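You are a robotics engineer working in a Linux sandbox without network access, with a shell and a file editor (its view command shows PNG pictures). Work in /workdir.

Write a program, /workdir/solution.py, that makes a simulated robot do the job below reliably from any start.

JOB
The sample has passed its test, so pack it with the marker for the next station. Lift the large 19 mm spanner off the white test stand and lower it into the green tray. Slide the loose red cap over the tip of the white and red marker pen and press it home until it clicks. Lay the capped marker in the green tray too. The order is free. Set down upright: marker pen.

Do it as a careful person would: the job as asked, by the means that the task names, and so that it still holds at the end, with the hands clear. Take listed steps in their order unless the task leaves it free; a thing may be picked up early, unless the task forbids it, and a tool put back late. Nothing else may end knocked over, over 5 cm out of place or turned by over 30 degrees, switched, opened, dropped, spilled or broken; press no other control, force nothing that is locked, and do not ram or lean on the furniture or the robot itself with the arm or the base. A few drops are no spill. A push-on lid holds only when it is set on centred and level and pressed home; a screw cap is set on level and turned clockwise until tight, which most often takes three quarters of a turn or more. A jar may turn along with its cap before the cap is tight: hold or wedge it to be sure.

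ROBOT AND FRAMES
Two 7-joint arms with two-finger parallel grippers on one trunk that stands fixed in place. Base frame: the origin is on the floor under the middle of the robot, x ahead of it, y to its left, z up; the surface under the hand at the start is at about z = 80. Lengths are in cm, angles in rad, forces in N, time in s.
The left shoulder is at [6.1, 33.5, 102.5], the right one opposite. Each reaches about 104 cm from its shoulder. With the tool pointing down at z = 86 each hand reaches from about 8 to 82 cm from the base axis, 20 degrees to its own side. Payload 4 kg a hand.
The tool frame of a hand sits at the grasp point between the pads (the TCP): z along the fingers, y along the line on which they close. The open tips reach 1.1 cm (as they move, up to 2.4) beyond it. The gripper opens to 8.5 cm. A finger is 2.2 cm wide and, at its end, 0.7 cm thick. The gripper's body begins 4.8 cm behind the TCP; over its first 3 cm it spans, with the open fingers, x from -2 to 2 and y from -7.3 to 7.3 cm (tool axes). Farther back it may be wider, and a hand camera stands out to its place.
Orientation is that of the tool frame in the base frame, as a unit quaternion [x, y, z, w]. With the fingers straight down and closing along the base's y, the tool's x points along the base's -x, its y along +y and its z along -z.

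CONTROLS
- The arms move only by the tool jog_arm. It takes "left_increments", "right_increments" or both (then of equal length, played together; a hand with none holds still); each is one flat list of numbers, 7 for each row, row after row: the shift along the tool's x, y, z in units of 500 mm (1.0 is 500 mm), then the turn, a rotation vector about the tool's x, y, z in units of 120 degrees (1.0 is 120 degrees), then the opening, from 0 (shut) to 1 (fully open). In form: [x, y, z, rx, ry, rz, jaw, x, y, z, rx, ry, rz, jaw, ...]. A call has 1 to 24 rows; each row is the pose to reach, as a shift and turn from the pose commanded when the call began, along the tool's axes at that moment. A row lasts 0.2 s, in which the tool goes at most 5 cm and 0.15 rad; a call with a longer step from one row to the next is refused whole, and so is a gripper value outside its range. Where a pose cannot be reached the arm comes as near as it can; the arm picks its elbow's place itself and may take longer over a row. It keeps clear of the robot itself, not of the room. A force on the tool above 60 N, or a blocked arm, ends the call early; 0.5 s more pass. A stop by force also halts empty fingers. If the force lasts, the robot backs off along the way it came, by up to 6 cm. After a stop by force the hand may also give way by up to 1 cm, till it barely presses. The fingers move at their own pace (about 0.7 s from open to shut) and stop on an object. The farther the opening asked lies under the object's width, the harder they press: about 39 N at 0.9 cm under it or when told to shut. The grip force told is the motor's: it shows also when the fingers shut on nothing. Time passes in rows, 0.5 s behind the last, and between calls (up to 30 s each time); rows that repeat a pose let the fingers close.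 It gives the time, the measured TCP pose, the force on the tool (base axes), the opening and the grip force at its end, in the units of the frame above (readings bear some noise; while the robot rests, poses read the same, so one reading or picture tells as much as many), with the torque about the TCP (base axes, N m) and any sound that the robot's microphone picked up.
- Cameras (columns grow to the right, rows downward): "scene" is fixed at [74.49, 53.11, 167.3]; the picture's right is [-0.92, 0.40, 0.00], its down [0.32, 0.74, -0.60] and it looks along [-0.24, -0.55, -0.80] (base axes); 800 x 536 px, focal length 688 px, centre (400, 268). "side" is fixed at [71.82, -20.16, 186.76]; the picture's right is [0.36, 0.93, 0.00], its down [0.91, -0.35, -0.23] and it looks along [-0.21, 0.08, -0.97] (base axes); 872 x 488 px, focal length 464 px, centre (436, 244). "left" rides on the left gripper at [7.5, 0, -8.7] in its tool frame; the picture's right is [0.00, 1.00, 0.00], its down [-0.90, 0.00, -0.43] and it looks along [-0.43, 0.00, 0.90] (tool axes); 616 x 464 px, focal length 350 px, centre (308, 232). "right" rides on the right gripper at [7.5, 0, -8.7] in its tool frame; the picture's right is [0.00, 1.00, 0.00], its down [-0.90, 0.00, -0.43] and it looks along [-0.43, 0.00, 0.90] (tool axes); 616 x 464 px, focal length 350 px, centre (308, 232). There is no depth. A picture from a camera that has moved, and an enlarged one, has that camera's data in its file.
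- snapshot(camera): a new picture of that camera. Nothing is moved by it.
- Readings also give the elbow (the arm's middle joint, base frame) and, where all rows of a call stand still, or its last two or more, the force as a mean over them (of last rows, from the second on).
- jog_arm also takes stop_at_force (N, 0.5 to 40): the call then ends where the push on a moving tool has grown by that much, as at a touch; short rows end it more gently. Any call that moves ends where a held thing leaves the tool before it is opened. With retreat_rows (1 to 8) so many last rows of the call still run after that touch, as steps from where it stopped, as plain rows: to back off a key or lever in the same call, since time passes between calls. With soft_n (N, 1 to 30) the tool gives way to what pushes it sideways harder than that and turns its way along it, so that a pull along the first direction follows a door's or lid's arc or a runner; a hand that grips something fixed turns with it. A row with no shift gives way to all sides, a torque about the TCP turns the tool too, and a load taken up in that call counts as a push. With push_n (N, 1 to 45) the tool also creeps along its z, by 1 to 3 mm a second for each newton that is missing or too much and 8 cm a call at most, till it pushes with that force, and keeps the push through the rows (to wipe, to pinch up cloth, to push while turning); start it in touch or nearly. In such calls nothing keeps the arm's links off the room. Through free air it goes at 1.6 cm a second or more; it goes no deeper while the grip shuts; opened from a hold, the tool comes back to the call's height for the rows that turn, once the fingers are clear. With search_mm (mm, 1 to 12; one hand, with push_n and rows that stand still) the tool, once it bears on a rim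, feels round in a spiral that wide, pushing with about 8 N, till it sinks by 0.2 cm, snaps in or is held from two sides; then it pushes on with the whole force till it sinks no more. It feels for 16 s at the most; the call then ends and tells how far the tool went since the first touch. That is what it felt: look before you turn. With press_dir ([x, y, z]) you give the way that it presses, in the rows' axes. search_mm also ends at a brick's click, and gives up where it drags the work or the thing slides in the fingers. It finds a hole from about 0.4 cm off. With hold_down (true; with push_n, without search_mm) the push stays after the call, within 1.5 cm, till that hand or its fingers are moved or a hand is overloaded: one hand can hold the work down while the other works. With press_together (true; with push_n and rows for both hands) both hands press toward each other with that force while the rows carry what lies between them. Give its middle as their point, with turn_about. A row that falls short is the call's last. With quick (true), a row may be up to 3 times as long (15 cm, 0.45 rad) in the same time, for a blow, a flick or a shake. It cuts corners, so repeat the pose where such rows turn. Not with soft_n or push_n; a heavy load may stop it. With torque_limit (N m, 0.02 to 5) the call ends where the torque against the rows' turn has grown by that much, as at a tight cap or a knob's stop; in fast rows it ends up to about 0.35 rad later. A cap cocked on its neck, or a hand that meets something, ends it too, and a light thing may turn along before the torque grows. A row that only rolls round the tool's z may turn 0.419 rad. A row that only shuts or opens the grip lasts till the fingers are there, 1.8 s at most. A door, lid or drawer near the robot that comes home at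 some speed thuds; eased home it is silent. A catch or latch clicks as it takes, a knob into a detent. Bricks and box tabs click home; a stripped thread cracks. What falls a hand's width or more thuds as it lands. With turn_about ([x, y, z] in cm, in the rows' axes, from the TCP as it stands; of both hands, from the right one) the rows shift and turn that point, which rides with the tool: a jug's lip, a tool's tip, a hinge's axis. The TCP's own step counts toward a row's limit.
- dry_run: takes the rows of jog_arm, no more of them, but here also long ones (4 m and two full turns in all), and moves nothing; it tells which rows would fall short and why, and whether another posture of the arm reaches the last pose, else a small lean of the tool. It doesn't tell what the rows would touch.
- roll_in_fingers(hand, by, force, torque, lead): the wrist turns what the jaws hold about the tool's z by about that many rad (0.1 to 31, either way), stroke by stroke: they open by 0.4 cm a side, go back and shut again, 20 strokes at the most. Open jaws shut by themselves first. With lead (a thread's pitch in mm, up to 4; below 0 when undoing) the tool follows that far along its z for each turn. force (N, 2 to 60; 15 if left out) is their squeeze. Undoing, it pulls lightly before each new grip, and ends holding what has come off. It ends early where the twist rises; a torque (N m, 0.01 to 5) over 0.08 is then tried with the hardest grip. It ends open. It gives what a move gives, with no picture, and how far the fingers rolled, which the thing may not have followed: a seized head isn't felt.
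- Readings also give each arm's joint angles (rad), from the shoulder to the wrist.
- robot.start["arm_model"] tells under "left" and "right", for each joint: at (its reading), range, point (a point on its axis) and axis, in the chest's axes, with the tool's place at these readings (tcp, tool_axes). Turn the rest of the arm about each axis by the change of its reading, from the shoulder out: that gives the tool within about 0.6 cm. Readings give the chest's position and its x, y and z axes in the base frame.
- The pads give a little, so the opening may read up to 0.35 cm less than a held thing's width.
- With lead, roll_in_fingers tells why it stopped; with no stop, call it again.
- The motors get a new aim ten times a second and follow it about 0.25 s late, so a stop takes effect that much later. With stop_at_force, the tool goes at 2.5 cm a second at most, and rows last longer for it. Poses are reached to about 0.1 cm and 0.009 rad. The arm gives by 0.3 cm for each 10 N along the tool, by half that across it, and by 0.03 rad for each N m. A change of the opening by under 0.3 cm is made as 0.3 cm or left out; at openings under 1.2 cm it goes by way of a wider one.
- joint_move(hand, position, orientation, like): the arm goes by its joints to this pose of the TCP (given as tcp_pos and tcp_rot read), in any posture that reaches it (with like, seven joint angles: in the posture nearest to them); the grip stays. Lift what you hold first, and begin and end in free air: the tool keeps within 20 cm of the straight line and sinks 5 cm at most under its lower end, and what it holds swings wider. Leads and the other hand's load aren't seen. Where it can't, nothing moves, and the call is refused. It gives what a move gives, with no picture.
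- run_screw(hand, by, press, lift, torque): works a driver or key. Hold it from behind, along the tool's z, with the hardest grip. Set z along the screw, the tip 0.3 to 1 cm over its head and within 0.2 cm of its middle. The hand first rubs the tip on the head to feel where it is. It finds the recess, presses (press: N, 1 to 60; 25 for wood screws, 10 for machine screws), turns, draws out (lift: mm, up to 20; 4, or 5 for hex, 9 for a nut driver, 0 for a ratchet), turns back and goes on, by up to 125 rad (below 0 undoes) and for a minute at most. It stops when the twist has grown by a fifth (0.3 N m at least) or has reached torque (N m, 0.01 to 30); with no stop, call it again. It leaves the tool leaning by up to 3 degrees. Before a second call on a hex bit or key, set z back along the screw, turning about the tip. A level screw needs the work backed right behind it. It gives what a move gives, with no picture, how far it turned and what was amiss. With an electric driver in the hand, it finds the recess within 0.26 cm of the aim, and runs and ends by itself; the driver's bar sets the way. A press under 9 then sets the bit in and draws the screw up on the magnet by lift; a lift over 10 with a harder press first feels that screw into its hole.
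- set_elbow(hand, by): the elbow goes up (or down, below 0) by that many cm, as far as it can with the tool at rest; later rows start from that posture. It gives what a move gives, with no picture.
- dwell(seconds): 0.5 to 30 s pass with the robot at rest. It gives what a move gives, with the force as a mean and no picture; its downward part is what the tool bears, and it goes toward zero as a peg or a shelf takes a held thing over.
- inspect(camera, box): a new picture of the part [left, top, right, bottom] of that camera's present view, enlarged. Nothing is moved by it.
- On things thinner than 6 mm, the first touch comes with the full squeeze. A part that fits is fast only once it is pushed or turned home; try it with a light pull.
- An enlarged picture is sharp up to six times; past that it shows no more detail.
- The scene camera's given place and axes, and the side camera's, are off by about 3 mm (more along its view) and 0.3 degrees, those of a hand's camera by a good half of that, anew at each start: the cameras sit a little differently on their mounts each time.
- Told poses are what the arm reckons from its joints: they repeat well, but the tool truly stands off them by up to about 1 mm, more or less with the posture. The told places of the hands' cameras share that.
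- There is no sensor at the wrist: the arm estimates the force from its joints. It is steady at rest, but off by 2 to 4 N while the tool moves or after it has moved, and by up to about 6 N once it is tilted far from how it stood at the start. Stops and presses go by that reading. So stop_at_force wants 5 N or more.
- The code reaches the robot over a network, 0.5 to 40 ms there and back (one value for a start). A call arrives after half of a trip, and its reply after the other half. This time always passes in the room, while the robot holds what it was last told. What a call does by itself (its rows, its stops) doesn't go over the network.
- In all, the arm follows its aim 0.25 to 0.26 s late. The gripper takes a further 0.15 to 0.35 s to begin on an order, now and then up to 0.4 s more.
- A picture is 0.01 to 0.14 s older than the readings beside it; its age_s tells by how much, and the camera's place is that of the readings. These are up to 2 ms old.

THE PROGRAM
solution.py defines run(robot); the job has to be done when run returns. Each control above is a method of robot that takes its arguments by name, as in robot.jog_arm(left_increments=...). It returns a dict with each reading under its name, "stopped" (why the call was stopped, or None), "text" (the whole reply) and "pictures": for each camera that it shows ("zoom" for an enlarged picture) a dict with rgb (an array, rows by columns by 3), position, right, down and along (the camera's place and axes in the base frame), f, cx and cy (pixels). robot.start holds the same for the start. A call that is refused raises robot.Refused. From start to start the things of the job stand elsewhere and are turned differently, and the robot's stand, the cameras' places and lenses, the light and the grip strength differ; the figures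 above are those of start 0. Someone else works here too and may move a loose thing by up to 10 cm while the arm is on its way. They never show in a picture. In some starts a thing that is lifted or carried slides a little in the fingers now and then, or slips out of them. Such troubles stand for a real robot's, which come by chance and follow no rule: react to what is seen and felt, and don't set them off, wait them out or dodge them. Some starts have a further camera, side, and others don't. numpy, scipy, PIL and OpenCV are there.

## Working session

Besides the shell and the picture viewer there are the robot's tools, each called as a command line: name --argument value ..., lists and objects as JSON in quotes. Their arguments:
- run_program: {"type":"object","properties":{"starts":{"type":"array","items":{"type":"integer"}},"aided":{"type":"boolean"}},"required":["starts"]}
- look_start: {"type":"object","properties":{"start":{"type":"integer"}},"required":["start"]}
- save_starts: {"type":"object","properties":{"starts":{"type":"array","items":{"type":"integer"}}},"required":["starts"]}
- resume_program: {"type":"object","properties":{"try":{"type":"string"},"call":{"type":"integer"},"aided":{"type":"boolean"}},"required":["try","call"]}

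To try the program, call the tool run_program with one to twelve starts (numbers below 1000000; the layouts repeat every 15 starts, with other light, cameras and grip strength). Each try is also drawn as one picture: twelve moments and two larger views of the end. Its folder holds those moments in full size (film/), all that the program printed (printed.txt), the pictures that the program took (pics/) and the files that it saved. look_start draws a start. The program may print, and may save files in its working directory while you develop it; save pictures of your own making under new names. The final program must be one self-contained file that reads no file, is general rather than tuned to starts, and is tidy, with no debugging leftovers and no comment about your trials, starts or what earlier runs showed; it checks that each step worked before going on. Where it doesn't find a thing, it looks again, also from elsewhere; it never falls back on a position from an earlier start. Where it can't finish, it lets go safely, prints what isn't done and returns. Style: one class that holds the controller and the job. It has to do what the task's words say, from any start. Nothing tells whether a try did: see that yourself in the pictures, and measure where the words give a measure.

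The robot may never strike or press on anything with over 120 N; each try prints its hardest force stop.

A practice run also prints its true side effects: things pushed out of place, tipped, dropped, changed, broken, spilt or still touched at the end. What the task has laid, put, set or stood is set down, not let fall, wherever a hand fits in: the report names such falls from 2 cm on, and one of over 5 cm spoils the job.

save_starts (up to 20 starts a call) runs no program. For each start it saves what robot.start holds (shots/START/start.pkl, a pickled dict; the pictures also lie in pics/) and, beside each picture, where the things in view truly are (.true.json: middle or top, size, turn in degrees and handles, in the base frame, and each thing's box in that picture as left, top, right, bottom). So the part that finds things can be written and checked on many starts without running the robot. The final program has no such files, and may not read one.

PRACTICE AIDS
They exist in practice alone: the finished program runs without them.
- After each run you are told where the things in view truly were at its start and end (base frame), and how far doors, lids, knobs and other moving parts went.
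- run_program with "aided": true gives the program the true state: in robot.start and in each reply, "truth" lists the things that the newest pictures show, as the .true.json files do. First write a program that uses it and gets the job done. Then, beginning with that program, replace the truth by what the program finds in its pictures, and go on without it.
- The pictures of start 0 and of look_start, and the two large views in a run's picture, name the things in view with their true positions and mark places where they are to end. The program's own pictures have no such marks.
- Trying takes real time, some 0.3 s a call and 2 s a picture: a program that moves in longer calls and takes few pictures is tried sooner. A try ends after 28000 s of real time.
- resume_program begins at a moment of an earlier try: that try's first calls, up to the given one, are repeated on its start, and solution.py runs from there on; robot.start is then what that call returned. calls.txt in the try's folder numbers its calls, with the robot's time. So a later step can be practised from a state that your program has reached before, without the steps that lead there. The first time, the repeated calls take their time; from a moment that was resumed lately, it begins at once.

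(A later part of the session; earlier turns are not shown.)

run_program --starts '[43,50,52,301,233,35,27,42]' --aided true

```text
start 43: the program ran to its end; ended at 219 s after 139 calls; force stops 0; side effects: none; picture: runs/046_start43/film.png
truly, at the start (base frame, cm): spanner middle [83.2, -27.9, 85.6], turned -82.0 degrees; pass tray top [71.0, 32.5, 80.4], turned 160.0 degrees; marker pen middle [66.9, -6.9, 80.9], turned -90.0 degrees; bottle cap middle [70.2, -33.0, 88.8], turned -123.0 degrees; bottle cap middle [69.7, -38.0, 88.8], turned -98.0 degrees; marker cap middle [60.9, -17.0, 82.2], turned -90.0 degrees; pass tray middle [71.0, 32.5, 83.0], turned 160.0 degrees; stop key middle [78.7, 5.0, 87.9], slid to -0.0 (shut 0.0, open 0.2); nickel electrolyte bottle middle [70.2, -33.0, 84.7], turned -123.0 degrees; chrome electrolyte bottle middle [69.7, -38.0, 84.7], turned -98.0 degrees; save key middle [78.4, 5.0, 85.7], slid to -0.0 (shut 0.0, open 0.2); left tilt foot middle [78.4, 15.5, 81.9], turned to -0.0 degrees (shut 0.0, open 95.0); list key middle [78.5, 1.3, 87.9], slid to -0.0 (shut 0.0, open 0.2); start key middle [78.3, 3.1, 85.7], slid to -0.0 (shut 0.0, open 0.2); mode key middle [78.3, 1.3, 85.7], slid to -0.0 (shut 0.0, open 0.2); water beaker middle [69.0, -43.4, 83.1], turned -138.0 degrees
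truly, at the end (base frame, cm): spanner middle [70.8, 32.7, 80.9], turned 12.0 degrees; pass tray top [71.0, 32.5, 80.4], turned 160.0 degrees; marker pen middle [63.9, 42.4, 86.3], turned -92.0 degrees; marker cap middle [64.1, 42.4, 91.4], turned 100.0 degrees; bottle cap middle [69.7, -38.0, 88.8], turned -98.0 degrees; bottle cap middle [70.2, -33.0, 88.8], turned -123.0 degrees; chrome electrolyte bottle middle [69.7, -38.0, 84.7], turned -98.0 degrees; nickel electrolyte bottle middle [70.2, -33.0, 84.7], turned -123.0 degrees; water beaker middle [69.0, -43.4, 83.1], turned -138.0 degrees; waste beaker middle [68.5, -49.6, 83.1], turned -140.0 degrees; pass tray middle [71.0, 32.5, 83.0], turned 160.0 degrees; test cell middle [86.3, -30.4, 97.1], slid to -0.2 (shut -0.2, open 0.4); rubber pad middle [82.5, -28.8, 84.5], turned -90.0 degrees; test head middle [92.0, -28.7, 101.9], slid to 9.0 (shut 0.0, open 10.0); pipette plunger middle [81.0, 55.8, 81.5], slid to -0.0 (shut 0.0, open 1.5); anvil middle [62.8, -80.0, 112.9], slid to -0.0 (shut -3.0, open 3.5)
truly, parts that move: stop key slides from 0 (shut) to 2 (open) mm: -0 at the start, -0 to -0 on the way, -0 at the end; save key slides from 0 (shut) to 2 (open) mm: -0 at the start, -0 to -0 on the way, -0 at the end; left tilt foot turns from 0 (shut) to 95 (open) degrees: -0 at the start, -0 to -0 on the way, -0 at the end; list key slides from 0 (shut) to 2 (open) mm: -0 at the start, -0 to -0 on the way, -0 at the end; start key slides from 0 (shut) to 2 (open) mm: -0 at the start, -0 to -0 on the way, -0 at the end; mode key slides from 0 (shut) to 2 (open) mm: -0 at the start, -0 to -0 on the way, -0 at the end; end point knob turns from -60 (shut) to 60 (open) degrees: 0 at the start, 0 to 0 on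 the way, 0 at the end; balance knob turns from -120 (shut) to 120 (open) degrees: 0 at the start, 0 to 0 on the way, 0 at the end
Done.
calls 139 pictures 32 time 218.7

start 50: the program ran to its end; ended at 232 s after 152 calls; force stops 0; side effects: none; picture: runs/046_start50/film.png
truly, at the start (base frame, cm): spanner middle [78.2, -22.9, 85.6], turned -82.0 degrees; pass tray top [60.7, 17.7, 80.4], turned 91.0 degrees; marker pen middle [61.9, -1.9, 80.9], turned -90.0 degrees; bottle cap middle [65.2, -28.0, 88.8], turned -123.0 degrees; bottle cap middle [64.7, -33.0, 88.8], turned -98.0 degrees; pass tray middle [60.7, 17.7, 83.0], turned 91.0 degrees; nickel electrolyte bottle middle [65.2, -28.0, 84.7], turned -123.0 degrees; chrome electrolyte bottle middle [64.7, -33.0, 84.7], turned -98.0 degrees; stop key middle [73.7, 10.0, 87.9], slid to -0.0 (shut 0.0, open 0.2); marker cap middle [55.9, -12.0, 82.2], turned -90.0 degrees; list key middle [73.5, 6.3, 87.9], slid to -0.0 (shut 0.0, open 0.2); water beaker middle [64.0, -38.4, 83.1], turned -138.0 degrees; save key middle [73.4, 10.0, 85.7], slid to -0.0 (shut 0.0, open 0.2); end point knob middle [72.5, 3.1, 86.3], turned to 0.0 degrees (shut -60.0, open 60.0); start key middle [73.3, 8.1, 85.7], slid to -0.0 (shut 0.0, open 0.2); mode key middle [73.3, 6.3, 85.7], slid to -0.0 (shut 0.0, open 0.2)
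truly, at the end (base frame, cm): spanner middle [61.0, 18.0, 80.9], turned -122.0 degrees; pass tray top [60.7, 17.7, 80.4], turned 91.0 degrees; marker pen middle [54.2, 27.0, 86.3], turned -15.0 degrees; marker cap middle [54.2, 27.1, 91.4], turned -164.0 degrees; bottle cap middle [64.7, -33.0, 88.8], turned -98.0 degrees; bottle cap middle [65.2, -28.0, 88.8], turned -123.0 degrees; chrome electrolyte bottle middle [64.7, -33.0, 84.7], turned -98.0 degrees; water beaker middle [64.0, -38.4, 83.1], turned -138.0 degrees; waste beaker middle [63.5, -44.6, 83.1], turned -140.0 degrees; nickel electrolyte bottle middle [65.2, -28.0, 84.7], turned -123.0 degrees; test cell middle [81.3, -25.4, 97.1], slid to -0.2 (shut -0.2, open 0.4); test head middle [87.0, -23.7, 101.9], slid to 9.0 (shut 0.0, open 10.0); pass tray middle [60.7, 17.7, 83.0], turned 91.0 degrees; rubber pad middle [77.5, -23.8, 84.5], turned -90.0 degrees; left tilt foot middle [73.4, 20.5, 81.9], turned to -0.0 degrees (shut 0.0, open 95.0); stop key middle [73.7, 10.0, 87.9], slid to -0.0 (shut 0.0, open 0.2)
truly, parts that move: stop key slides from 0 (shut) to 2 (open) mm: -0 at the start, -0 to -0 on the way, -0 at the end; list key slides from 0 (shut) to 2 (open) mm: -0 at the start, -0 to -0 on the way, -0 at the end; save key slides from 0 (shut) to 2 (open) mm: -0 at the start, -0 to -0 on the way, -0 at the end; end point knob turns from -60 (shut) to 60 (open) degrees: 0 at the start, 0 to 0 on the way, 0 at the end; start key slides from 0 (shut) to 2 (open) mm: -0 at the start, -0 to -0 on the way, -0 at the end; mode key slides from 0 (shut) to 2 (open) mm: -0 at the start, -0 to -0 on the way, -0 at the end; reset button slides from 0 (shut) to 2 (open) mm: -0 at the start, -0 to -0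 on the way, -0 at the end; balance knob turns from -120 (shut) to 120 (open) degrees: 0 at the start, 0 to 0 on the way, 0 at the end
Done.
calls 152 pictures 36 time 232.5

start 52: the program ran to its end; ended at 216 s after 143 calls; force stops 0; side effects: none; picture: runs/046_start52/film.png
truly, at the start (base frame, cm): spanner middle [73.2, -22.9, 85.6], turned -82.0 degrees; pass tray top [62.6, 37.1, 80.4], turned -17.0 degrees; marker pen middle [56.9, -1.9, 80.9], turned -90.0 degrees; handwheel middle [52.4, -75.0, 100.9], turned to -0.0 degrees (shut -1350.0, open 1560.0); anvil middle [52.8, -75.0, 112.9], slid to -0.0 (shut -3.0, open 3.5); stop key middle [68.7, 10.0, 87.9], slid to -0.0 (shut 0.0, open 0.2); list key middle [68.5, 6.3, 87.9], slid to -0.0 (shut 0.0, open 0.2); save key middle [68.4, 10.0, 85.7], slid to -0.0 (shut 0.0, open 0.2); start key middle [68.3, 8.1, 85.7], slid to -0.0 (shut 0.0, open 0.2); end point knob middle [67.5, 3.2, 86.3], turned to 0.0 degrees (shut -60.0, open 60.0); mode key middle [68.3, 6.3, 85.7], slid to -0.0 (shut 0.0, open 0.2); waste beaker middle [58.5, -44.6, 83.1], turned -140.0 degrees; reset button middle [67.4, -0.7, 86.0], slid to -0.0 (shut 0.0, open 0.2); balance knob middle [67.4, -3.3, 86.5], turned to 0.0 degrees (shut -120.0, open 120.0); left tilt foot middle [68.4, 20.5, 81.9], turned to -0.0 degrees (shut 0.0, open 95.0); marker cap middle [50.9, -12.0, 82.2], turned -90.0 degrees
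truly, at the end (base frame, cm): spanner middle [61.8, 37.1, 80.9], turned 14.0 degrees; pass tray top [62.4, 36.7, 80.4], turned -17.0 degrees; marker pen middle [54.9, 45.4, 86.3], turned -15.0 degrees; marker cap middle [54.8, 45.5, 91.4], turned -151.0 degrees; bottle cap middle [59.7, -33.0, 88.8], turned -98.0 degrees; bottle cap middle [60.2, -28.0, 88.8], turned -123.0 degrees; chrome electrolyte bottle middle [59.7, -33.0, 84.7], turned -98.0 degrees; test cell middle [76.3, -25.4, 97.1], slid to -0.2 (shut -0.2, open 0.4); water beaker middle [59.0, -38.3, 83.1], turned -138.0 degrees; waste beaker middle [58.5, -44.6, 83.1], turned -140.0 degrees; nickel electrolyte bottle middle [60.2, -28.0, 84.7], turned -123.0 degrees; pass tray middle [62.4, 36.7, 83.0], turned -17.0 degrees; test head middle [82.0, -23.6, 101.9], slid to 9.0 (shut 0.0, open 10.0); rubber pad middle [72.6, -23.8, 84.5], turned -90.0 degrees; left tilt foot middle [68.4, 20.5, 81.9], turned to -0.0 degrees (shut 0.0, open 95.0); anvil middle [52.8, -75.0, 112.9], slid to -0.0 (shut -3.0, open 3.5)
truly, parts that move: handwheel turns from -1350 (shut) to 1560 (open) degrees: -0 at the start, -0 to -0 on the way, -0 at the end; anvil slides from -30 (shut) to 35 (open) mm: -0 at the start, -0 to -0 on the way, -0 at the end; stop key slides from 0 (shut) to 2 (open) mm: -0 at the start, -0 to -0 on the way, -0 at the end; list key slides from 0 (shut) to 2 (open) mm: -0 at the start, -0 to -0 on the way, -0 at the end; save key slides from 0 (shut) to 2 (open) mm: -0 at the start, -0 to -0 on the way, -0 at the end; start key slides from 0 (shut) to 2 (open) mm: -0 at the start, -0 to -0 on the way, -0 at the end; end point knob turns from -60 (shut) to 60 (open) degrees: 0 at the start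, 0 to 0 on the way, 0 at the end; mode key slides from 0 (shut) to 2 (open) mm: -0 at the start, -0 to -0 on the way, -0 at the end
Setback: the spanner slipped out of the left hand.
Done.
calls 143 pictures 37 time 216.4

start 301: the program ran to its end; ended at 301 s after 196 calls; force stops 0; side effects: none; picture: runs/046_start301/film.png
truly, at the start (base frame, cm): spanner middle [83.2, -17.9, 85.6], turned -82.0 degrees; pass tray top [69.2, 46.3, 80.4], turned -10.0 degrees; marker pen middle [66.9, 3.1, 80.9], turned -90.0 degrees; handwheel middle [62.4, -70.0, 100.9], turned to -0.0 degrees (shut -1350.0, open 1560.0); anvil middle [62.8, -70.0, 112.9], slid to -0.0 (shut -3.0, open 3.5); load lever middle [66.6, -83.9, 94.2], turned to -0.0 degrees (shut 0.0, open 60.0); waste beaker middle [68.5, -39.6, 83.1], turned -140.0 degrees; marker cap middle [60.9, -7.0, 82.2], turned -90.0 degrees; stop key middle [78.7, 15.0, 87.9], slid to -0.0 (shut 0.0, open 0.2); water beaker middle [69.0, -33.4, 83.1], turned -138.0 degrees; list key middle [78.5, 11.3, 87.9], slid to -0.0 (shut 0.0, open 0.2)
truly, at the end (base frame, cm): spanner middle [69.0, 46.1, 80.9], turned 22.0 degrees; pass tray top [69.2, 46.3, 80.4], turned -10.0 degrees; marker pen middle [60.7, 53.9, 86.3], turned 52.0 degrees; marker cap middle [60.8, 53.8, 91.4], turned 34.0 degrees; bottle cap middle [69.7, -28.0, 88.8], turned -98.0 degrees; waste beaker middle [68.5, -39.6, 83.1], turned -140.0 degrees; bottle cap middle [70.2, -23.0, 88.8], turned -123.0 degrees; water beaker middle [69.0, -33.4, 83.1], turned -138.0 degrees; chrome electrolyte bottle middle [69.7, -28.0, 84.7], turned -98.0 degrees; pass tray middle [69.2, 46.3, 83.0], turned -10.0 degrees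; anvil middle [62.8, -70.0, 112.9], slid to -0.0 (shut -3.0, open 3.5); handwheel middle [62.4, -70.0, 100.9], turned to -0.0 degrees (shut -1350.0, open 1560.0); nickel electrolyte bottle middle [70.2, -23.0, 84.7], turned -123.0 degrees; test cell middle [86.3, -20.4, 97.1], slid to -0.2 (shut -0.2, open 0.4); left tilt foot middle [78.4, 25.5, 81.9], turned to -0.0 degrees (shut 0.0, open 95.0); rubber pad middle [82.5, -18.8, 84.5], turned -90.0 degrees
truly, parts that move: handwheel turns from -1350 (shut) to 1560 (open) degrees: -0 at the start, -0 to -0 on the way, -0 at the end; anvil slides from -30 (shut) to 35 (open) mm: -0 at the start, -0 to -0 on the way, -0 at the end; load lever turns from 0 (shut) to 60 (open) degrees: -0 at the start, -0 to -0 on the way, -0 at the end; stop key slides from 0 (shut) to 2 (open) mm: -0 at the start, -0 to -0 on the way, -0 at the end; list key slides from 0 (shut) to 2 (open) mm: -0 at the start, -0 to -0 on the way, -0 at the end; end point knob turns from -60 (shut) to 60 (open) degrees: 0 at the start, 0 to 0 on the way, 0 at the end; start key slides from 0 (shut) to 2 (open) mm: -0 at the start, -0 to -0 on the way, -0 at the end; mode key slides from 0 (shut) to 2 (open) mm: -0 at the start, -0 to -0 on the way, -0 at the end
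Setback: the cap slipped out of the left hand.
Done.
calls 196 pictures 44 time 301.1

start 233: the program ran to its end; ended at 223 s after 141 calls; force stops 0; side effects: none; picture: runs/046_start233/film.png
truly, at the start (base frame, cm): spanner middle [73.2, -27.9, 85.6], turned -82.0 degrees; pass tray top [51.6, 24.6, 80.4], turned -99.0 degrees; marker pen middle [56.9, -6.9, 80.9], turned -90.0 degrees; anvil middle [52.8, -80.0, 112.9], slid to -0.0 (shut -3.0, open 3.5); handwheel middle [52.4, -80.0, 100.9], turned to -0.0 degrees (shut -1350.0, open 1560.0); pass tray middle [51.6, 24.6, 83.0], turned -99.0 degrees; stop key middle [68.7, 5.0, 87.9], slid to -0.0 (shut 0.0, open 0.2); list key middle [68.5, 1.3, 87.9], slid to -0.0 (shut 0.0, open 0.2); save key middle [68.4, 5.0, 85.7], slid to -0.0 (shut 0.0, open 0.2); start key middle [68.3, 3.1, 85.7], slid to -0.0 (shut 0.0, open 0.2); mode key middle [68.3, 1.3, 85.7], slid to -0.0 (shut 0.0, open 0.2); end point knob middle [67.5, -1.9, 86.3], turned to 0.0 degrees (shut -60.0, open 60.0); left tilt foot middle [68.4, 15.5, 81.9], turned to -0.0 degrees (shut 0.0, open 95.0); balance knob middle [67.4, -8.3, 86.5], turned to 0.0 degrees (shut -120.0, open 120.0); marker cap middle [50.9, -17.0, 82.2], turned -90.0 degrees; waste beaker middle [58.5, -49.6, 83.1], turned -140.0 degrees
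truly, at the end (base frame, cm): spanner middle [52.0, 24.9, 80.9], turned -131.0 degrees; pass tray top [51.6, 24.6, 80.4], turned -99.0 degrees; marker pen middle [47.3, 35.2, 86.3], turned 26.0 degrees; bottle cap middle [59.7, -38.0, 88.8], turned -98.0 degrees; marker cap middle [47.2, 35.2, 91.4], turned -80.0 degrees; bottle cap middle [60.2, -33.0, 88.8], turned -123.0 degrees; test cell middle [76.3, -30.4, 97.1], slid to -0.2 (shut -0.2, open 0.4); chrome electrolyte bottle middle [59.7, -38.0, 84.7], turned -98.0 degrees; nickel electrolyte bottle middle [60.2, -33.0, 84.7], turned -123.0 degrees; water beaker middle [59.0, -43.4, 83.1], turned -138.0 degrees; test head middle [82.0, -28.7, 101.9], slid to 9.0 (shut 0.0, open 10.0); waste beaker middle [58.5, -49.6, 83.1], turned -140.0 degrees; rubber pad middle [72.5, -28.8, 84.5], turned -90.0 degrees; pass tray middle [51.6, 24.6, 83.0], turned -99.0 degrees; test stand middle [79.1, -24.7, 94.4], turned -90.0 degrees; left tilt foot middle [68.4, 15.5, 81.9], turned to -0.0 degrees (shut 0.0, open 95.0)
truly, parts that move: anvil slides from -30 (shut) to 35 (open) mm: -0 at the start, -0 to -0 on the way, -0 at the end; handwheel turns from -1350 (shut) to 1560 (open) degrees: -0 at the start, -0 to -0 on the way, -0 at the end; stop key slides from 0 (shut) to 2 (open) mm: -0 at the start, -0 to -0 on the way, -0 at the end; list key slides from 0 (shut) to 2 (open) mm: -0 at the start, -0 to -0 on the way, -0 at the end; save key slides from 0 (shut) to 2 (open) mm: -0 at the start, -0 to -0 on the way, -0 at the end; start key slides from 0 (shut) to 2 (open) mm: -0 at the start, -0 to -0 on the way, -0 at the end; mode key slides from 0 (shut) to 2 (open) mm: -0 at the start, -0 to -0 on the way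, -0 at the end; end point knob turns from -60 (shut) to 60 (open) degrees: 0 at the start, 0 to 0 on the way, 0 at the end
Done.
calls 141 pictures 31 time 222.5

start 35: the program ran to its end; ended at 269 s after 190 calls; force stops 0; side effects: none; picture: runs/046_start35/film.png
truly, at the start (base frame, cm): spanner middle [78.2, -22.9, 85.6], turned -82.0 degrees; pass tray top [60.7, 17.7, 80.4], turned 91.0 degrees; marker pen middle [61.9, -1.9, 80.9], turned -90.0 degrees; bottle cap middle [65.2, -28.0, 88.8], turned -123.0 degrees; bottle cap middle [64.7, -33.0, 88.8], turned -98.0 degrees; marker cap middle [55.9, -12.0, 82.2], turned -90.0 degrees; nickel electrolyte bottle middle [65.2, -28.0, 84.7], turned -123.0 degrees; chrome electrolyte bottle middle [64.7, -33.0, 84.7], turned -98.0 degrees; pass tray middle [60.7, 17.7, 83.0], turned 91.0 degrees; water beaker middle [64.0, -38.4, 83.1], turned -138.0 degrees; test cell middle [81.3, -25.4, 97.1], slid to -0.2 (shut -0.2, open 0.4); waste beaker middle [63.5, -44.6, 83.1], turned -140.0 degrees; stop key middle [73.7, 10.0, 87.9], slid to -0.0 (shut 0.0, open 0.2); list key middle [73.5, 6.3, 87.9], slid to -0.0 (shut 0.0, open 0.2); save key middle [73.4, 10.0, 85.7], slid to -0.0 (shut 0.0, open 0.2); start key middle [73.3, 8.1, 85.7], slid to -0.0 (shut 0.0, open 0.2)
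truly, at the end (base frame, cm): spanner middle [61.0, 17.6, 80.9], turned -121.0 degrees; pass tray top [60.7, 17.7, 80.4], turned 91.0 degrees; marker pen middle [54.3, 26.8, 86.3], turned -25.0 degrees; marker cap middle [54.3, 27.0, 91.4], turned -162.0 degrees; bottle cap middle [64.7, -33.0, 88.8], turned -98.0 degrees; bottle cap middle [65.2, -28.0, 88.8], turned -123.0 degrees; chrome electrolyte bottle middle [64.7, -33.0, 84.7], turned -98.0 degrees; water beaker middle [64.0, -38.4, 83.1], turned -138.0 degrees; waste beaker middle [63.5, -44.6, 83.1], turned -140.0 degrees; nickel electrolyte bottle middle [65.2, -28.0, 84.7], turned -123.0 degrees; test cell middle [81.3, -25.4, 97.1], slid to -0.2 (shut -0.2, open 0.4); test head middle [87.0, -23.7, 101.9], slid to 9.0 (shut 0.0, open 10.0); pass tray middle [60.7, 17.7, 83.0], turned 91.0 degrees; rubber pad middle [77.5, -23.8, 84.5], turned -90.0 degrees; left tilt foot middle [73.4, 20.5, 81.9], turned to -0.0 degrees (shut 0.0, open 95.0); handwheel middle [57.4, -75.0, 100.9], turned to -0.0 degrees (shut -1350.0, open 1560.0)
truly, parts that move: test cell slides from -2 (shut) to 4 (open) mm: -2 at the start, -2 to -2 on the way, -2 at the end; stop key slides from 0 (shut) to 2 (open) mm: -0 at the start, -0 to -0 on the way, -0 at the end; list key slides from 0 (shut) to 2 (open) mm: -0 at the start, -0 to -0 on the way, -0 at the end; save key slides from 0 (shut) to 2 (open) mm: -0 at the start, -0 to -0 on the way, -0 at the end; start key slides from 0 (shut) to 2 (open) mm: -0 at the start, -0 to -0 on the way, -0 at the end; mode key slides from 0 (shut) to 2 (open) mm: -0 at the start, -0 to -0 on the way, -0 at the end; end point knob turns from -60 (shut) to 60 (open) degrees: 0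 at the start, 0 to 0 on the way, 0 at the end; reset button slides from 0 (shut) to 2 (open) mm: -0 at the start, -0 to -0 on the way, -0 at the end
Done.
calls 190 pictures 51 time 268.9

start 27: the program ran to its end; ended at 316 s after 211 calls; force stops 0; side effects: none; picture: runs/046_start27/film.png
truly, at the start (base frame, cm): spanner middle [78.2, -22.9, 85.6], turned -82.0 degrees; pass tray top [62.5, 34.2, 80.4], turned -176.0 degrees; marker pen middle [61.9, -1.9, 80.9], turned -90.0 degrees; pass tray middle [62.5, 34.2, 83.0], turned -176.0 degrees; marker cap middle [55.9, -12.0, 82.2], turned -90.0 degrees; bottle cap middle [65.2, -28.0, 88.8], turned -123.0 degrees; stop key middle [73.7, 10.0, 87.9], slid to -0.0 (shut 0.0, open 0.2); left tilt foot middle [73.4, 20.5, 81.9], turned to -0.0 degrees (shut 0.0, open 95.0); bottle cap middle [64.7, -33.0, 88.8], turned -98.0 degrees; save key middle [73.4, 10.0, 85.7], slid to -0.0 (shut 0.0, open 0.2); start key middle [73.3, 8.1, 85.7], slid to -0.0 (shut 0.0, open 0.2); nickel electrolyte bottle middle [65.2, -28.0, 84.7], turned -123.0 degrees; end point knob middle [72.5, 3.1, 86.3], turned to 0.0 degrees (shut -60.0, open 60.0); chrome electrolyte bottle middle [64.7, -33.0, 84.7], turned -98.0 degrees; water beaker middle [64.0, -38.4, 83.1], turned -138.0 degrees; balance knob middle [72.4, -3.3, 86.5], turned to 0.0 degrees (shut -120.0, open 120.0)
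truly, at the end (base frame, cm): spanner middle [62.9, 34.2, 80.9], turned -144.0 degrees; pass tray top [62.6, 34.2, 80.4], turned -176.0 degrees; marker pen middle [52.8, 39.5, 86.3], turned -7.0 degrees; marker cap middle [52.7, 39.6, 91.4], turned -161.0 degrees; bottle cap middle [64.7, -33.0, 88.8], turned -98.0 degrees; bottle cap middle [65.2, -28.0, 88.8], turned -123.0 degrees; chrome electrolyte bottle middle [64.7, -33.0, 84.7], turned -98.0 degrees; water beaker middle [64.0, -38.4, 83.1], turned -138.0 degrees; waste beaker middle [63.5, -44.6, 83.1], turned -140.0 degrees; pass tray middle [62.6, 34.2, 83.0], turned -176.0 degrees; nickel electrolyte bottle middle [65.2, -28.0, 84.7], turned -123.0 degrees; test cell middle [81.3, -25.4, 97.1], slid to -0.2 (shut -0.2, open 0.4); test head middle [87.0, -23.7, 101.9], slid to 9.0 (shut 0.0, open 10.0); rubber pad middle [77.5, -23.8, 84.5], turned -90.0 degrees; left tilt foot middle [73.4, 20.5, 81.9], turned to -0.0 degrees (shut 0.0, open 95.0); pipette plunger middle [76.0, 60.8, 81.5], slid to -0.0 (shut 0.0, open 1.5)
truly, parts that move: stop key slides from 0 (shut) to 2 (open) mm: -0 at the start, -0 to -0 on the way, -0 at the end; left tilt foot turns from 0 (shut) to 95 (open) degrees: -0 at the start, -0 to -0 on the way, -0 at the end; save key slides from 0 (shut) to 2 (open) mm: -0 at the start, -0 to -0 on the way, -0 at the end; start key slides from 0 (shut) to 2 (open) mm: -0 at the start, -0 to -0 on the way, -0 at the end; end point knob turns from -60 (shut) to 60 (open) degrees: 0 at the start, 0 to 0 on the way, 0 at the end; balance knob turns from -120 (shut) to 120 (open) degrees: 0 at the start, 0 to 0 on the way, 0 at the end; right tilt foot turns from 0 (shut) to 95 (open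) degrees: -0 at the start, -0 to -0 on the way, -0 at the end; list key slides from 0 (shut) to 2 (open) mm: -0 at the start, -0 to -0 on the way, -0 at the end
Setback: the marker slipped out of the right hand.
Setback: the marker slipped out of the right hand.
Setback: the spanner slipped out of the left hand.
Done.
calls 211 pictures 48 time 315.9

start 42: the program ran to its end; ended at 225 s after 139 calls; force stops 0; side effects: none; picture: runs/046_start42/film.png
truly, at the start (base frame, cm): spanner middle [78.2, -22.9, 85.6], turned -82.0 degrees; pass tray top [62.5, 34.2, 80.4], turned -176.0 degrees; marker pen middle [61.9, -1.9, 80.9], turned -90.0 degrees; bottle cap middle [65.2, -28.0, 88.8], turned -123.0 degrees; bottle cap middle [64.7, -33.0, 88.8], turned -98.0 degrees; marker cap middle [55.9, -12.0, 82.2], turned -90.0 degrees; nickel electrolyte bottle middle [65.2, -28.0, 84.7], turned -123.0 degrees; chrome electrolyte bottle middle [64.7, -33.0, 84.7], turned -98.0 degrees; water beaker middle [64.0, -38.4, 83.1], turned -138.0 degrees; test cell middle [81.3, -25.4, 97.1], slid to -0.2 (shut -0.2, open 0.4); waste beaker middle [63.5, -44.6, 83.1], turned -140.0 degrees; rubber pad middle [77.5, -23.8, 84.5], turned -90.0 degrees; balance knob middle [72.4, -3.3, 86.5], turned to 0.0 degrees (shut -120.0, open 120.0); test head middle [87.0, -23.7, 101.9], slid to 9.0 (shut 0.0, open 10.0); end point knob middle [72.5, 3.1, 86.3], turned to 0.0 degrees (shut -60.0, open 60.0); crocodile clip middle [79.9, -9.6, 84.2], turned -158.0 degrees
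truly, at the end (base frame, cm): spanner middle [62.9, 34.6, 80.9], turned -144.0 degrees; pass tray top [62.5, 34.2, 80.4], turned -176.0 degrees; marker pen middle [52.2, 39.8, 86.3], turned -20.0 degrees; marker cap middle [52.2, 39.9, 91.4], turned -175.0 degrees; bottle cap middle [64.7, -33.0, 88.8], turned -98.0 degrees; bottle cap middle [65.2, -28.0, 88.8], turned -123.0 degrees; chrome electrolyte bottle middle [64.7, -33.0, 84.7], turned -98.0 degrees; water beaker middle [64.0, -38.4, 83.1], turned -138.0 degrees; waste beaker middle [63.5, -44.6, 83.1], turned -140.0 degrees; pass tray middle [62.5, 34.2, 83.0], turned -176.0 degrees; nickel electrolyte bottle middle [65.2, -28.0, 84.7], turned -123.0 degrees; test cell middle [81.3, -25.4, 97.1], slid to -0.2 (shut -0.2, open 0.4); test head middle [87.0, -23.7, 101.9], slid to 9.0 (shut 0.0, open 10.0); rubber pad middle [77.5, -23.8, 84.5], turned -90.0 degrees; anvil middle [57.8, -75.0, 112.9], slid to -0.0 (shut -3.0, open 3.5); handwheel middle [57.4, -75.0, 100.9], turned to -0.0 degrees (shut -1350.0, open 1560.0)
truly, parts that move: test cell slides from -2 (shut) to 4 (open) mm: -2 at the start, -2 to -2 on the way, -2 at the end; balance knob turns from -120 (shut) to 120 (open) degrees: 0 at the start, 0 to 0 on the way, 0 at the end; test head slides from 0 (shut) to 100 (open) mm: 90 at the start, 90 to 90 on the way, 90 at the end; end point knob turns from -60 (shut) to 60 (open) degrees: 0 at the start, 0 to 0 on the way, 0 at the end; stop key slides from 0 (shut) to 2 (open) mm: -0 at the start, -0 to -0 on the way, -0 at the end; list key slides from 0 (shut) to 2 (open) mm: -0 at the start, -0 to -0 on the way, -0 at the end; save key slides from 0 (shut) to 2 (open) mm: -0 at the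 start, -0 to -0 on the way, -0 at the end; start key slides from 0 (shut) to 2 (open) mm: -0 at the start, -0 to -0 on the way, -0 at the end
Done.
calls 139 pictures 31 time 224.6
```

```bash
cd /workdir; for r in runs/046_*; do echo $r; grep -E "look_in_hand|pick .* True|Setback" $r/log.txt | grep -v "pick left cap\|pick right marker" | sed -n '/spanner/,$p' | sed 's/ cpu.*//; s/\[\] true//' | cut -c1-150; done; for r in 022_start52 036_start301 035_start233 019_start35 020_start27 020_start42; do grep -c "spanner slipped" runs/$r/printed.txt; done
```

```text
runs/046_start233
#93 148s pick right spanner True grip (-3.92 0.00 2.01 h180.0 e14.5) w 1.6
#97 157s look_in_hand right True grip (-3.92 0.00 2.04 h-180.0 e14.5) at (51.91 -9.01 83.93 h-75.3 e-0.2)  ([52.0, -9.2, 83.6], -75.0, 1, 97)
#117 186s pick left spanner True grip (-0.52 0.00 2.01 h0.0 e-0.1) w 1.56
#124 198s look_in_hand left True grip (-0.07 0.00 1.68 h-0.0 e-0.1) at (51.58 24.46 89.74 h-131.2 e-0.4)  ([51.7, 24.6, 89.0], -131.0, 1, 124)
runs/046_start27
#131 196s pick right spanner True grip (-3.91 0.00 1.89 h-180.0 e10.4) w 1.65
#135 204s look_in_hand right True grip (-3.94 0.00 1.60 h-180.0 e10.1) at (55.93 -4.99 84.41 h-90.2 e0.1)  ([56.2, -5.1, 83.7], -90.0, 6, 135)
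#155 233s pick left spanner True grip (-0.58 0.00 2.03 h0.0 e0.1) w 1.56
#162 246s look_in_hand left True grip (-0.56 0.00 2.14 h-0.0 e-0.3) at (62.86 34.21 89.31 h-144.3 e0.2)  ([62.9, 34.3, 88.9], -144.0, 0, 162)
>> Setback: the spanner slipped out of the left hand.
#188 285s pick left spanner True grip (1.09 0.00 1.97 h-180.0 e0.1) w 1.56
#194 291s look_in_hand left True grip (1.17 0.00 1.84 h180.0 e-0.3) at (62.95 34.17 89.49 h-144.4 e0.4)  ([63.0, 34.2, 89.4], -144.0, 0, 194)
runs/046_start301
#145 218s pick right spanner True grip (-3.90 0.00 1.66 h180.0 e6.7) w 1.63
#150 227s look_in_hand right True grip (-4.00 0.00 1.68 h-180.0 e6.0) at (57.95 -1.04 83.86 h-90.2 e0.4)  ([58.0, -0.8, 83.7], -90.0, 7, 150)
#170 258s pick left spanner True grip (-1.02 0.00 1.96 h0.0 e-0.5) w 1.56
#178 275s look_in_hand left True grip (-0.89 0.00 1.92 h-0.0 e-0.2) at (69.17 46.13 89.45 h21.9 e-0.4)  ([69.1, 46.1, 89.4], 22.0, 0, 178)
runs/046_start35
#123 166s pick right spanner True grip (-3.88 0.00 1.61 h180.0 e9.6) w 1.65
#127 175s look_in_hand right True grip (-3.93 0.00 1.60 h-180.0 e9.8) at (52.06 -13.00 83.90 h-89.8 e-0.2)  ([52.2, -13.3, 83.5], -90.0, 0, 127)
#166 233s pick left spanner True grip (-0.93 0.00 2.02 h-0.0 e0.1) w 1.56
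#173 244s look_in_hand left True grip (-1.02 0.00 1.65 h-0.0 e0.9) at (60.96 17.65 89.77 h-121.4 e-1.1)  ([61.1, 17.6, 89.4], -121.0, 1, 173)
runs/046_start42
#90 145s pick right spanner True grip (-3.96 0.00 1.76 h180.0 e9.6) w 1.64
#94 154s look_in_hand right True grip (-3.98 0.00 1.65 h180.0 e9.4) at (55.95 -4.97 84.08 h-90.0 e0.0)  ([56.1, -5.0, 83.6], -90.0, 1, 94)
#114 184s pick left spanner True grip (-0.52 0.00 1.99 h0.0 e0.5) w 1.56
#121 197s look_in_hand left True grip (1.01 0.00 1.42 h-0.0 e0.7) at (61.60 33.55 89.98 h-143.6 e-0.4)  ([61.7, 33.7, 89.4], -144.0, 1, 121)
runs/046_start43
#90 142s pick right spanner True grip (-3.94 0.00 1.72 h-180.0 e9.6) w 1.64
#95 151s look_in_hand right True grip (-4.02 0.00 1.70 h-180.0 e9.7) at (57.93 -1.07 84.05 h-90.0 e0.2)  ([58.1, -1.2, 83.7], -90.0, 0, 95)
#115 181s pick left spanner True grip (-0.52 0.00 1.98 h0.0 e-0.2) w 1.55
#122 194s look_in_hand left True grip (-0.43 0.00 1.72 h0.0 e0.2) at (71.06 32.73 89.61 h12.4 e-0.5)  ([70.9, 32.7, 89.3], 12.0, 1, 122)
runs/046_start50
#104 157s pick right spanner True grip (-3.99 0.00 1.43 h180.0 e8.7) w 1.65
#108 166s look_in_hand right True grip (-4.03 0.00 1.31 h-180.0 e8.3) at (51.90 -12.99 84.06 h-90.0 e0.4)  ([52.2, -12.8, 83.3], -89.0, 1, 108)
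#128 196s pick left spanner True grip (-0.52 0.00 2.05 h-0.0 e-0.2) w 1.57
#135 207s look_in_hand left True grip (0.03 0.00 1.67 h0.0 e0.1) at (60.45 17.33 89.79 h-121.3 e-0.4)  ([60.7, 17.6, 89.4], -121.0, 1, 135)
runs/046_start52
#86 137s pick left spanner True grip (3.51 0.00 3.57 h0.0 e25.5) w 1.68
>> Setback: the spanner slipped out of the left hand.
#112 173s look_in_hand left True grip (4.72 0.00 6.18 h-0.0 e40.0) at (74.46 -25.00 86.73 h-80.8 e-9.4)  ([73.7, -22.0, 88.1], -83.0, 0, 112)
#114 175s look_in_hand left True grip (4.83 0.00 6.00 h-0.0 e38.9) at (74.38 -24.92 89.87 h-81.1 e-8.3)  ([73.7, -21.9, 91.0], -83.0, 0, 114)
#114 175s pick left spanner True grip (4.83 0.00 6.00 h-0.0 e38.9) w 1.68
#121 191s look_in_hand left True grip (2.87 0.00 3.89 h-0.0 e28.8) at (59.41 36.60 89.78 h3.8 e9.4)  ([59.1, 36.5, 90.0], 4.0, 9, 121)
#127 195s look_in_hand left True grip (2.93 0.00 3.61 h0.0 e29.9) at (62.28 36.86 89.64 h15.0 e-0.9)  ([62.0, 36.8, 89.6], 15.0, 6, 127)
5
3
1
1
2
2
```

```bash
cd /workdir; sed -n '/#8[0-9] .* search spanner/,$p' runs/046_start52/log.txt | sed 's/ cpu.*//' | cut -c1-190 | head -40; grep -l "put right tray=True True" runs/*/log.txt
```

```text
#80 130s search spanner (73.07 -22.59 85.65 h-82.8 e0.0) [0.3] n1 true ([73.2, -22.9, 85.6], -82.0, 0, 80)
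#80 130s close_in left spanner tool (72.11 -18.03 86.98 h-90.2 e24.0) z [ 0.3  -0.39 -0.87] in thing [-4.65 -0.38  1.33] crowd 0.00
   #82 jog left ['stop_at_force'] [72.07, -18.03, 86.96] F [0.4, 0.1, 0.1] w 4.04 
#84 135s seize left spanner (73.07 -22.59 85.65 h-82.8 e0.0) z [ 0.3  -0.39 -0.87] F [0.2, -1.0, 1.9] w 1.68
#86 137s look_in_hand left True grip (3.51 0.00 3.57 h0.0 e25.5) at (73.21 -22.57 87.88 h-82.4 e-0.4) [] true ([73.2, -22.9, 88.1], -82.0, 0, 86)
#86 137s pick left spanner True grip (3.51 0.00 3.57 h0.0 e25.5) w 1.68
   #88 jog left [] [69.29, -16.05, 94.52] F [0.2, -0.7, 0.2] w 0.0 stopped in row 5 (left hand): the held thing left the tool
>> Setback: the spanner slipped out of the left hand.
#99 152s search spanner (73.92 -22.16 85.65 h-83.3 e0.0) [0.19, 0.15, 0.0, 0.27, 0.25, 0.27, 0.25] n3 true ([73.8, -21.9, 85.6], -83.0, 0, 99)
#104 164s search spanner (73.60 -22.02 85.65 h-82.8 e0.0) [0.31] n1 true ([73.8, -21.9, 85.6], -83.0, 0, 104)
#106 166s search spanner (73.59 -21.65 85.65 h-84.0 e0.0) [0.3] n1 true ([73.8, -21.9, 85.6], -83.0, 0, 106)
#106 166s close_in left spanner tool (72.82 -17.92 86.97 h-93.0 e28.7) z [ 0.29 -0.47 -0.83] in thing [-3.8  -0.38  1.32] crowd 0.00
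   #108 jog left ['stop_at_force'] [72.77, -17.91, 86.9] F [0.1, 0.7, 1.6] w 4.04 
#110 171s seize left spanner (73.59 -21.65 85.65 h-84.0 e0.0) z [ 0.3  -0.47 -0.83] F [-0.2, -0.8, 1.5] w 1.68
#112 173s look_in_hand left True grip (4.72 0.00 6.18 h-0.0 e40.0) at (74.46 -25.00 86.73 h-80.8 e-9.4) [] true ([73.7, -22.0, 88.1], -83.0, 0, 112)
#114 175s look_in_hand left True grip (4.83 0.00 6.00 h-0.0 e38.9) at (74.38 -24.92 89.87 h-81.1 e-8.3) [] true ([73.7, -21.9, 91.0], -83.0, 0, 114)
#114 175s pick left spanner True grip (4.83 0.00 6.00 h-0.0 e38.9) w 1.68
#121 191s look_in_hand left True grip (2.87 0.00 3.89 h-0.0 e28.8) at (59.41 36.60 89.78 h3.8 e9.4) [] true ([59.1, 36.5, 90.0], 4.0, 9, 121)
#121 191s search tray (62.80 36.98 80.00 h162.6 e0.0) [0.2] n2 true ([62.6, 37.1, 83.0], -17.0, 0, 121)
#127 195s look_in_hand left True grip (2.93 0.00 3.61 h0.0 e29.9) at (62.28 36.86 89.64 h15.0 e-0.9) [] true ([62.0, 36.8, 89.6], 15.0, 6, 127)
#127 195s search tray (62.79 36.97 80.00 h162.7 e0.0) [0.17, 0.17, 0.17, 0.15, 0.12] n2 true ([62.6, 37.1, 83.0], -17.0, 0, 127)
   #130 jog left ['stop_at_force'] [58.27, 35.51, 84.55] F [-1.0, 0.6, -1.1] w 1.64 
   #131 jog left ['stop_at_force'] [58.29, 35.45, 84.07] F [0.5, 1.4, -1.2] w 1.64 stopped in row 6 (left hand): touch
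#136 207s search spanner (61.98 37.08 80.90 h14.2 e0.0) [0.35] n2 true ([61.8, 37.1, 80.9], 14.0, 0, 136)
#136 207s put left tray=True True pen(55.29 45.62 86.30 h177.5 e90.0) tray(62.50 37.04 80.00 h162.5 e0.0) spanner(61.98 37.08 80.90 h14.2 e0.0)
#141 214s search tray (62.35 36.58 80.00 h162.8 e0.0) [0.29] n1 true ([62.4, 36.7, 83.0], -17.0, 0, 141)
#141 214s search pen (54.73 45.36 86.30 h177.5 e90.0) [0.32] n1 true ([54.9, 45.4, 86.3], -15.0, 0, 141)
#141 214s search spanner (61.63 36.97 80.90 h14.1 e0.0) [0.39] n1 true ([61.8, 37.1, 80.9], 14.0, 0, 141)
#141 214s check_tray face down False
>> Done.
>> calls 143 pictures 37 time 216.4
runs/011_start0/log.txt
runs/013_start2/log.txt
runs/014_start2/log.txt
runs/015_start0/log.txt
runs/016_start11/log.txt
runs/019_start15/log.txt
runs/020_start15/log.txt
runs/020_start41/log.txt
runs/021_start41/log.txt
runs/021_start50/log.txt
runs/022_start50/log.txt
runs/042_start317/log.txt
```

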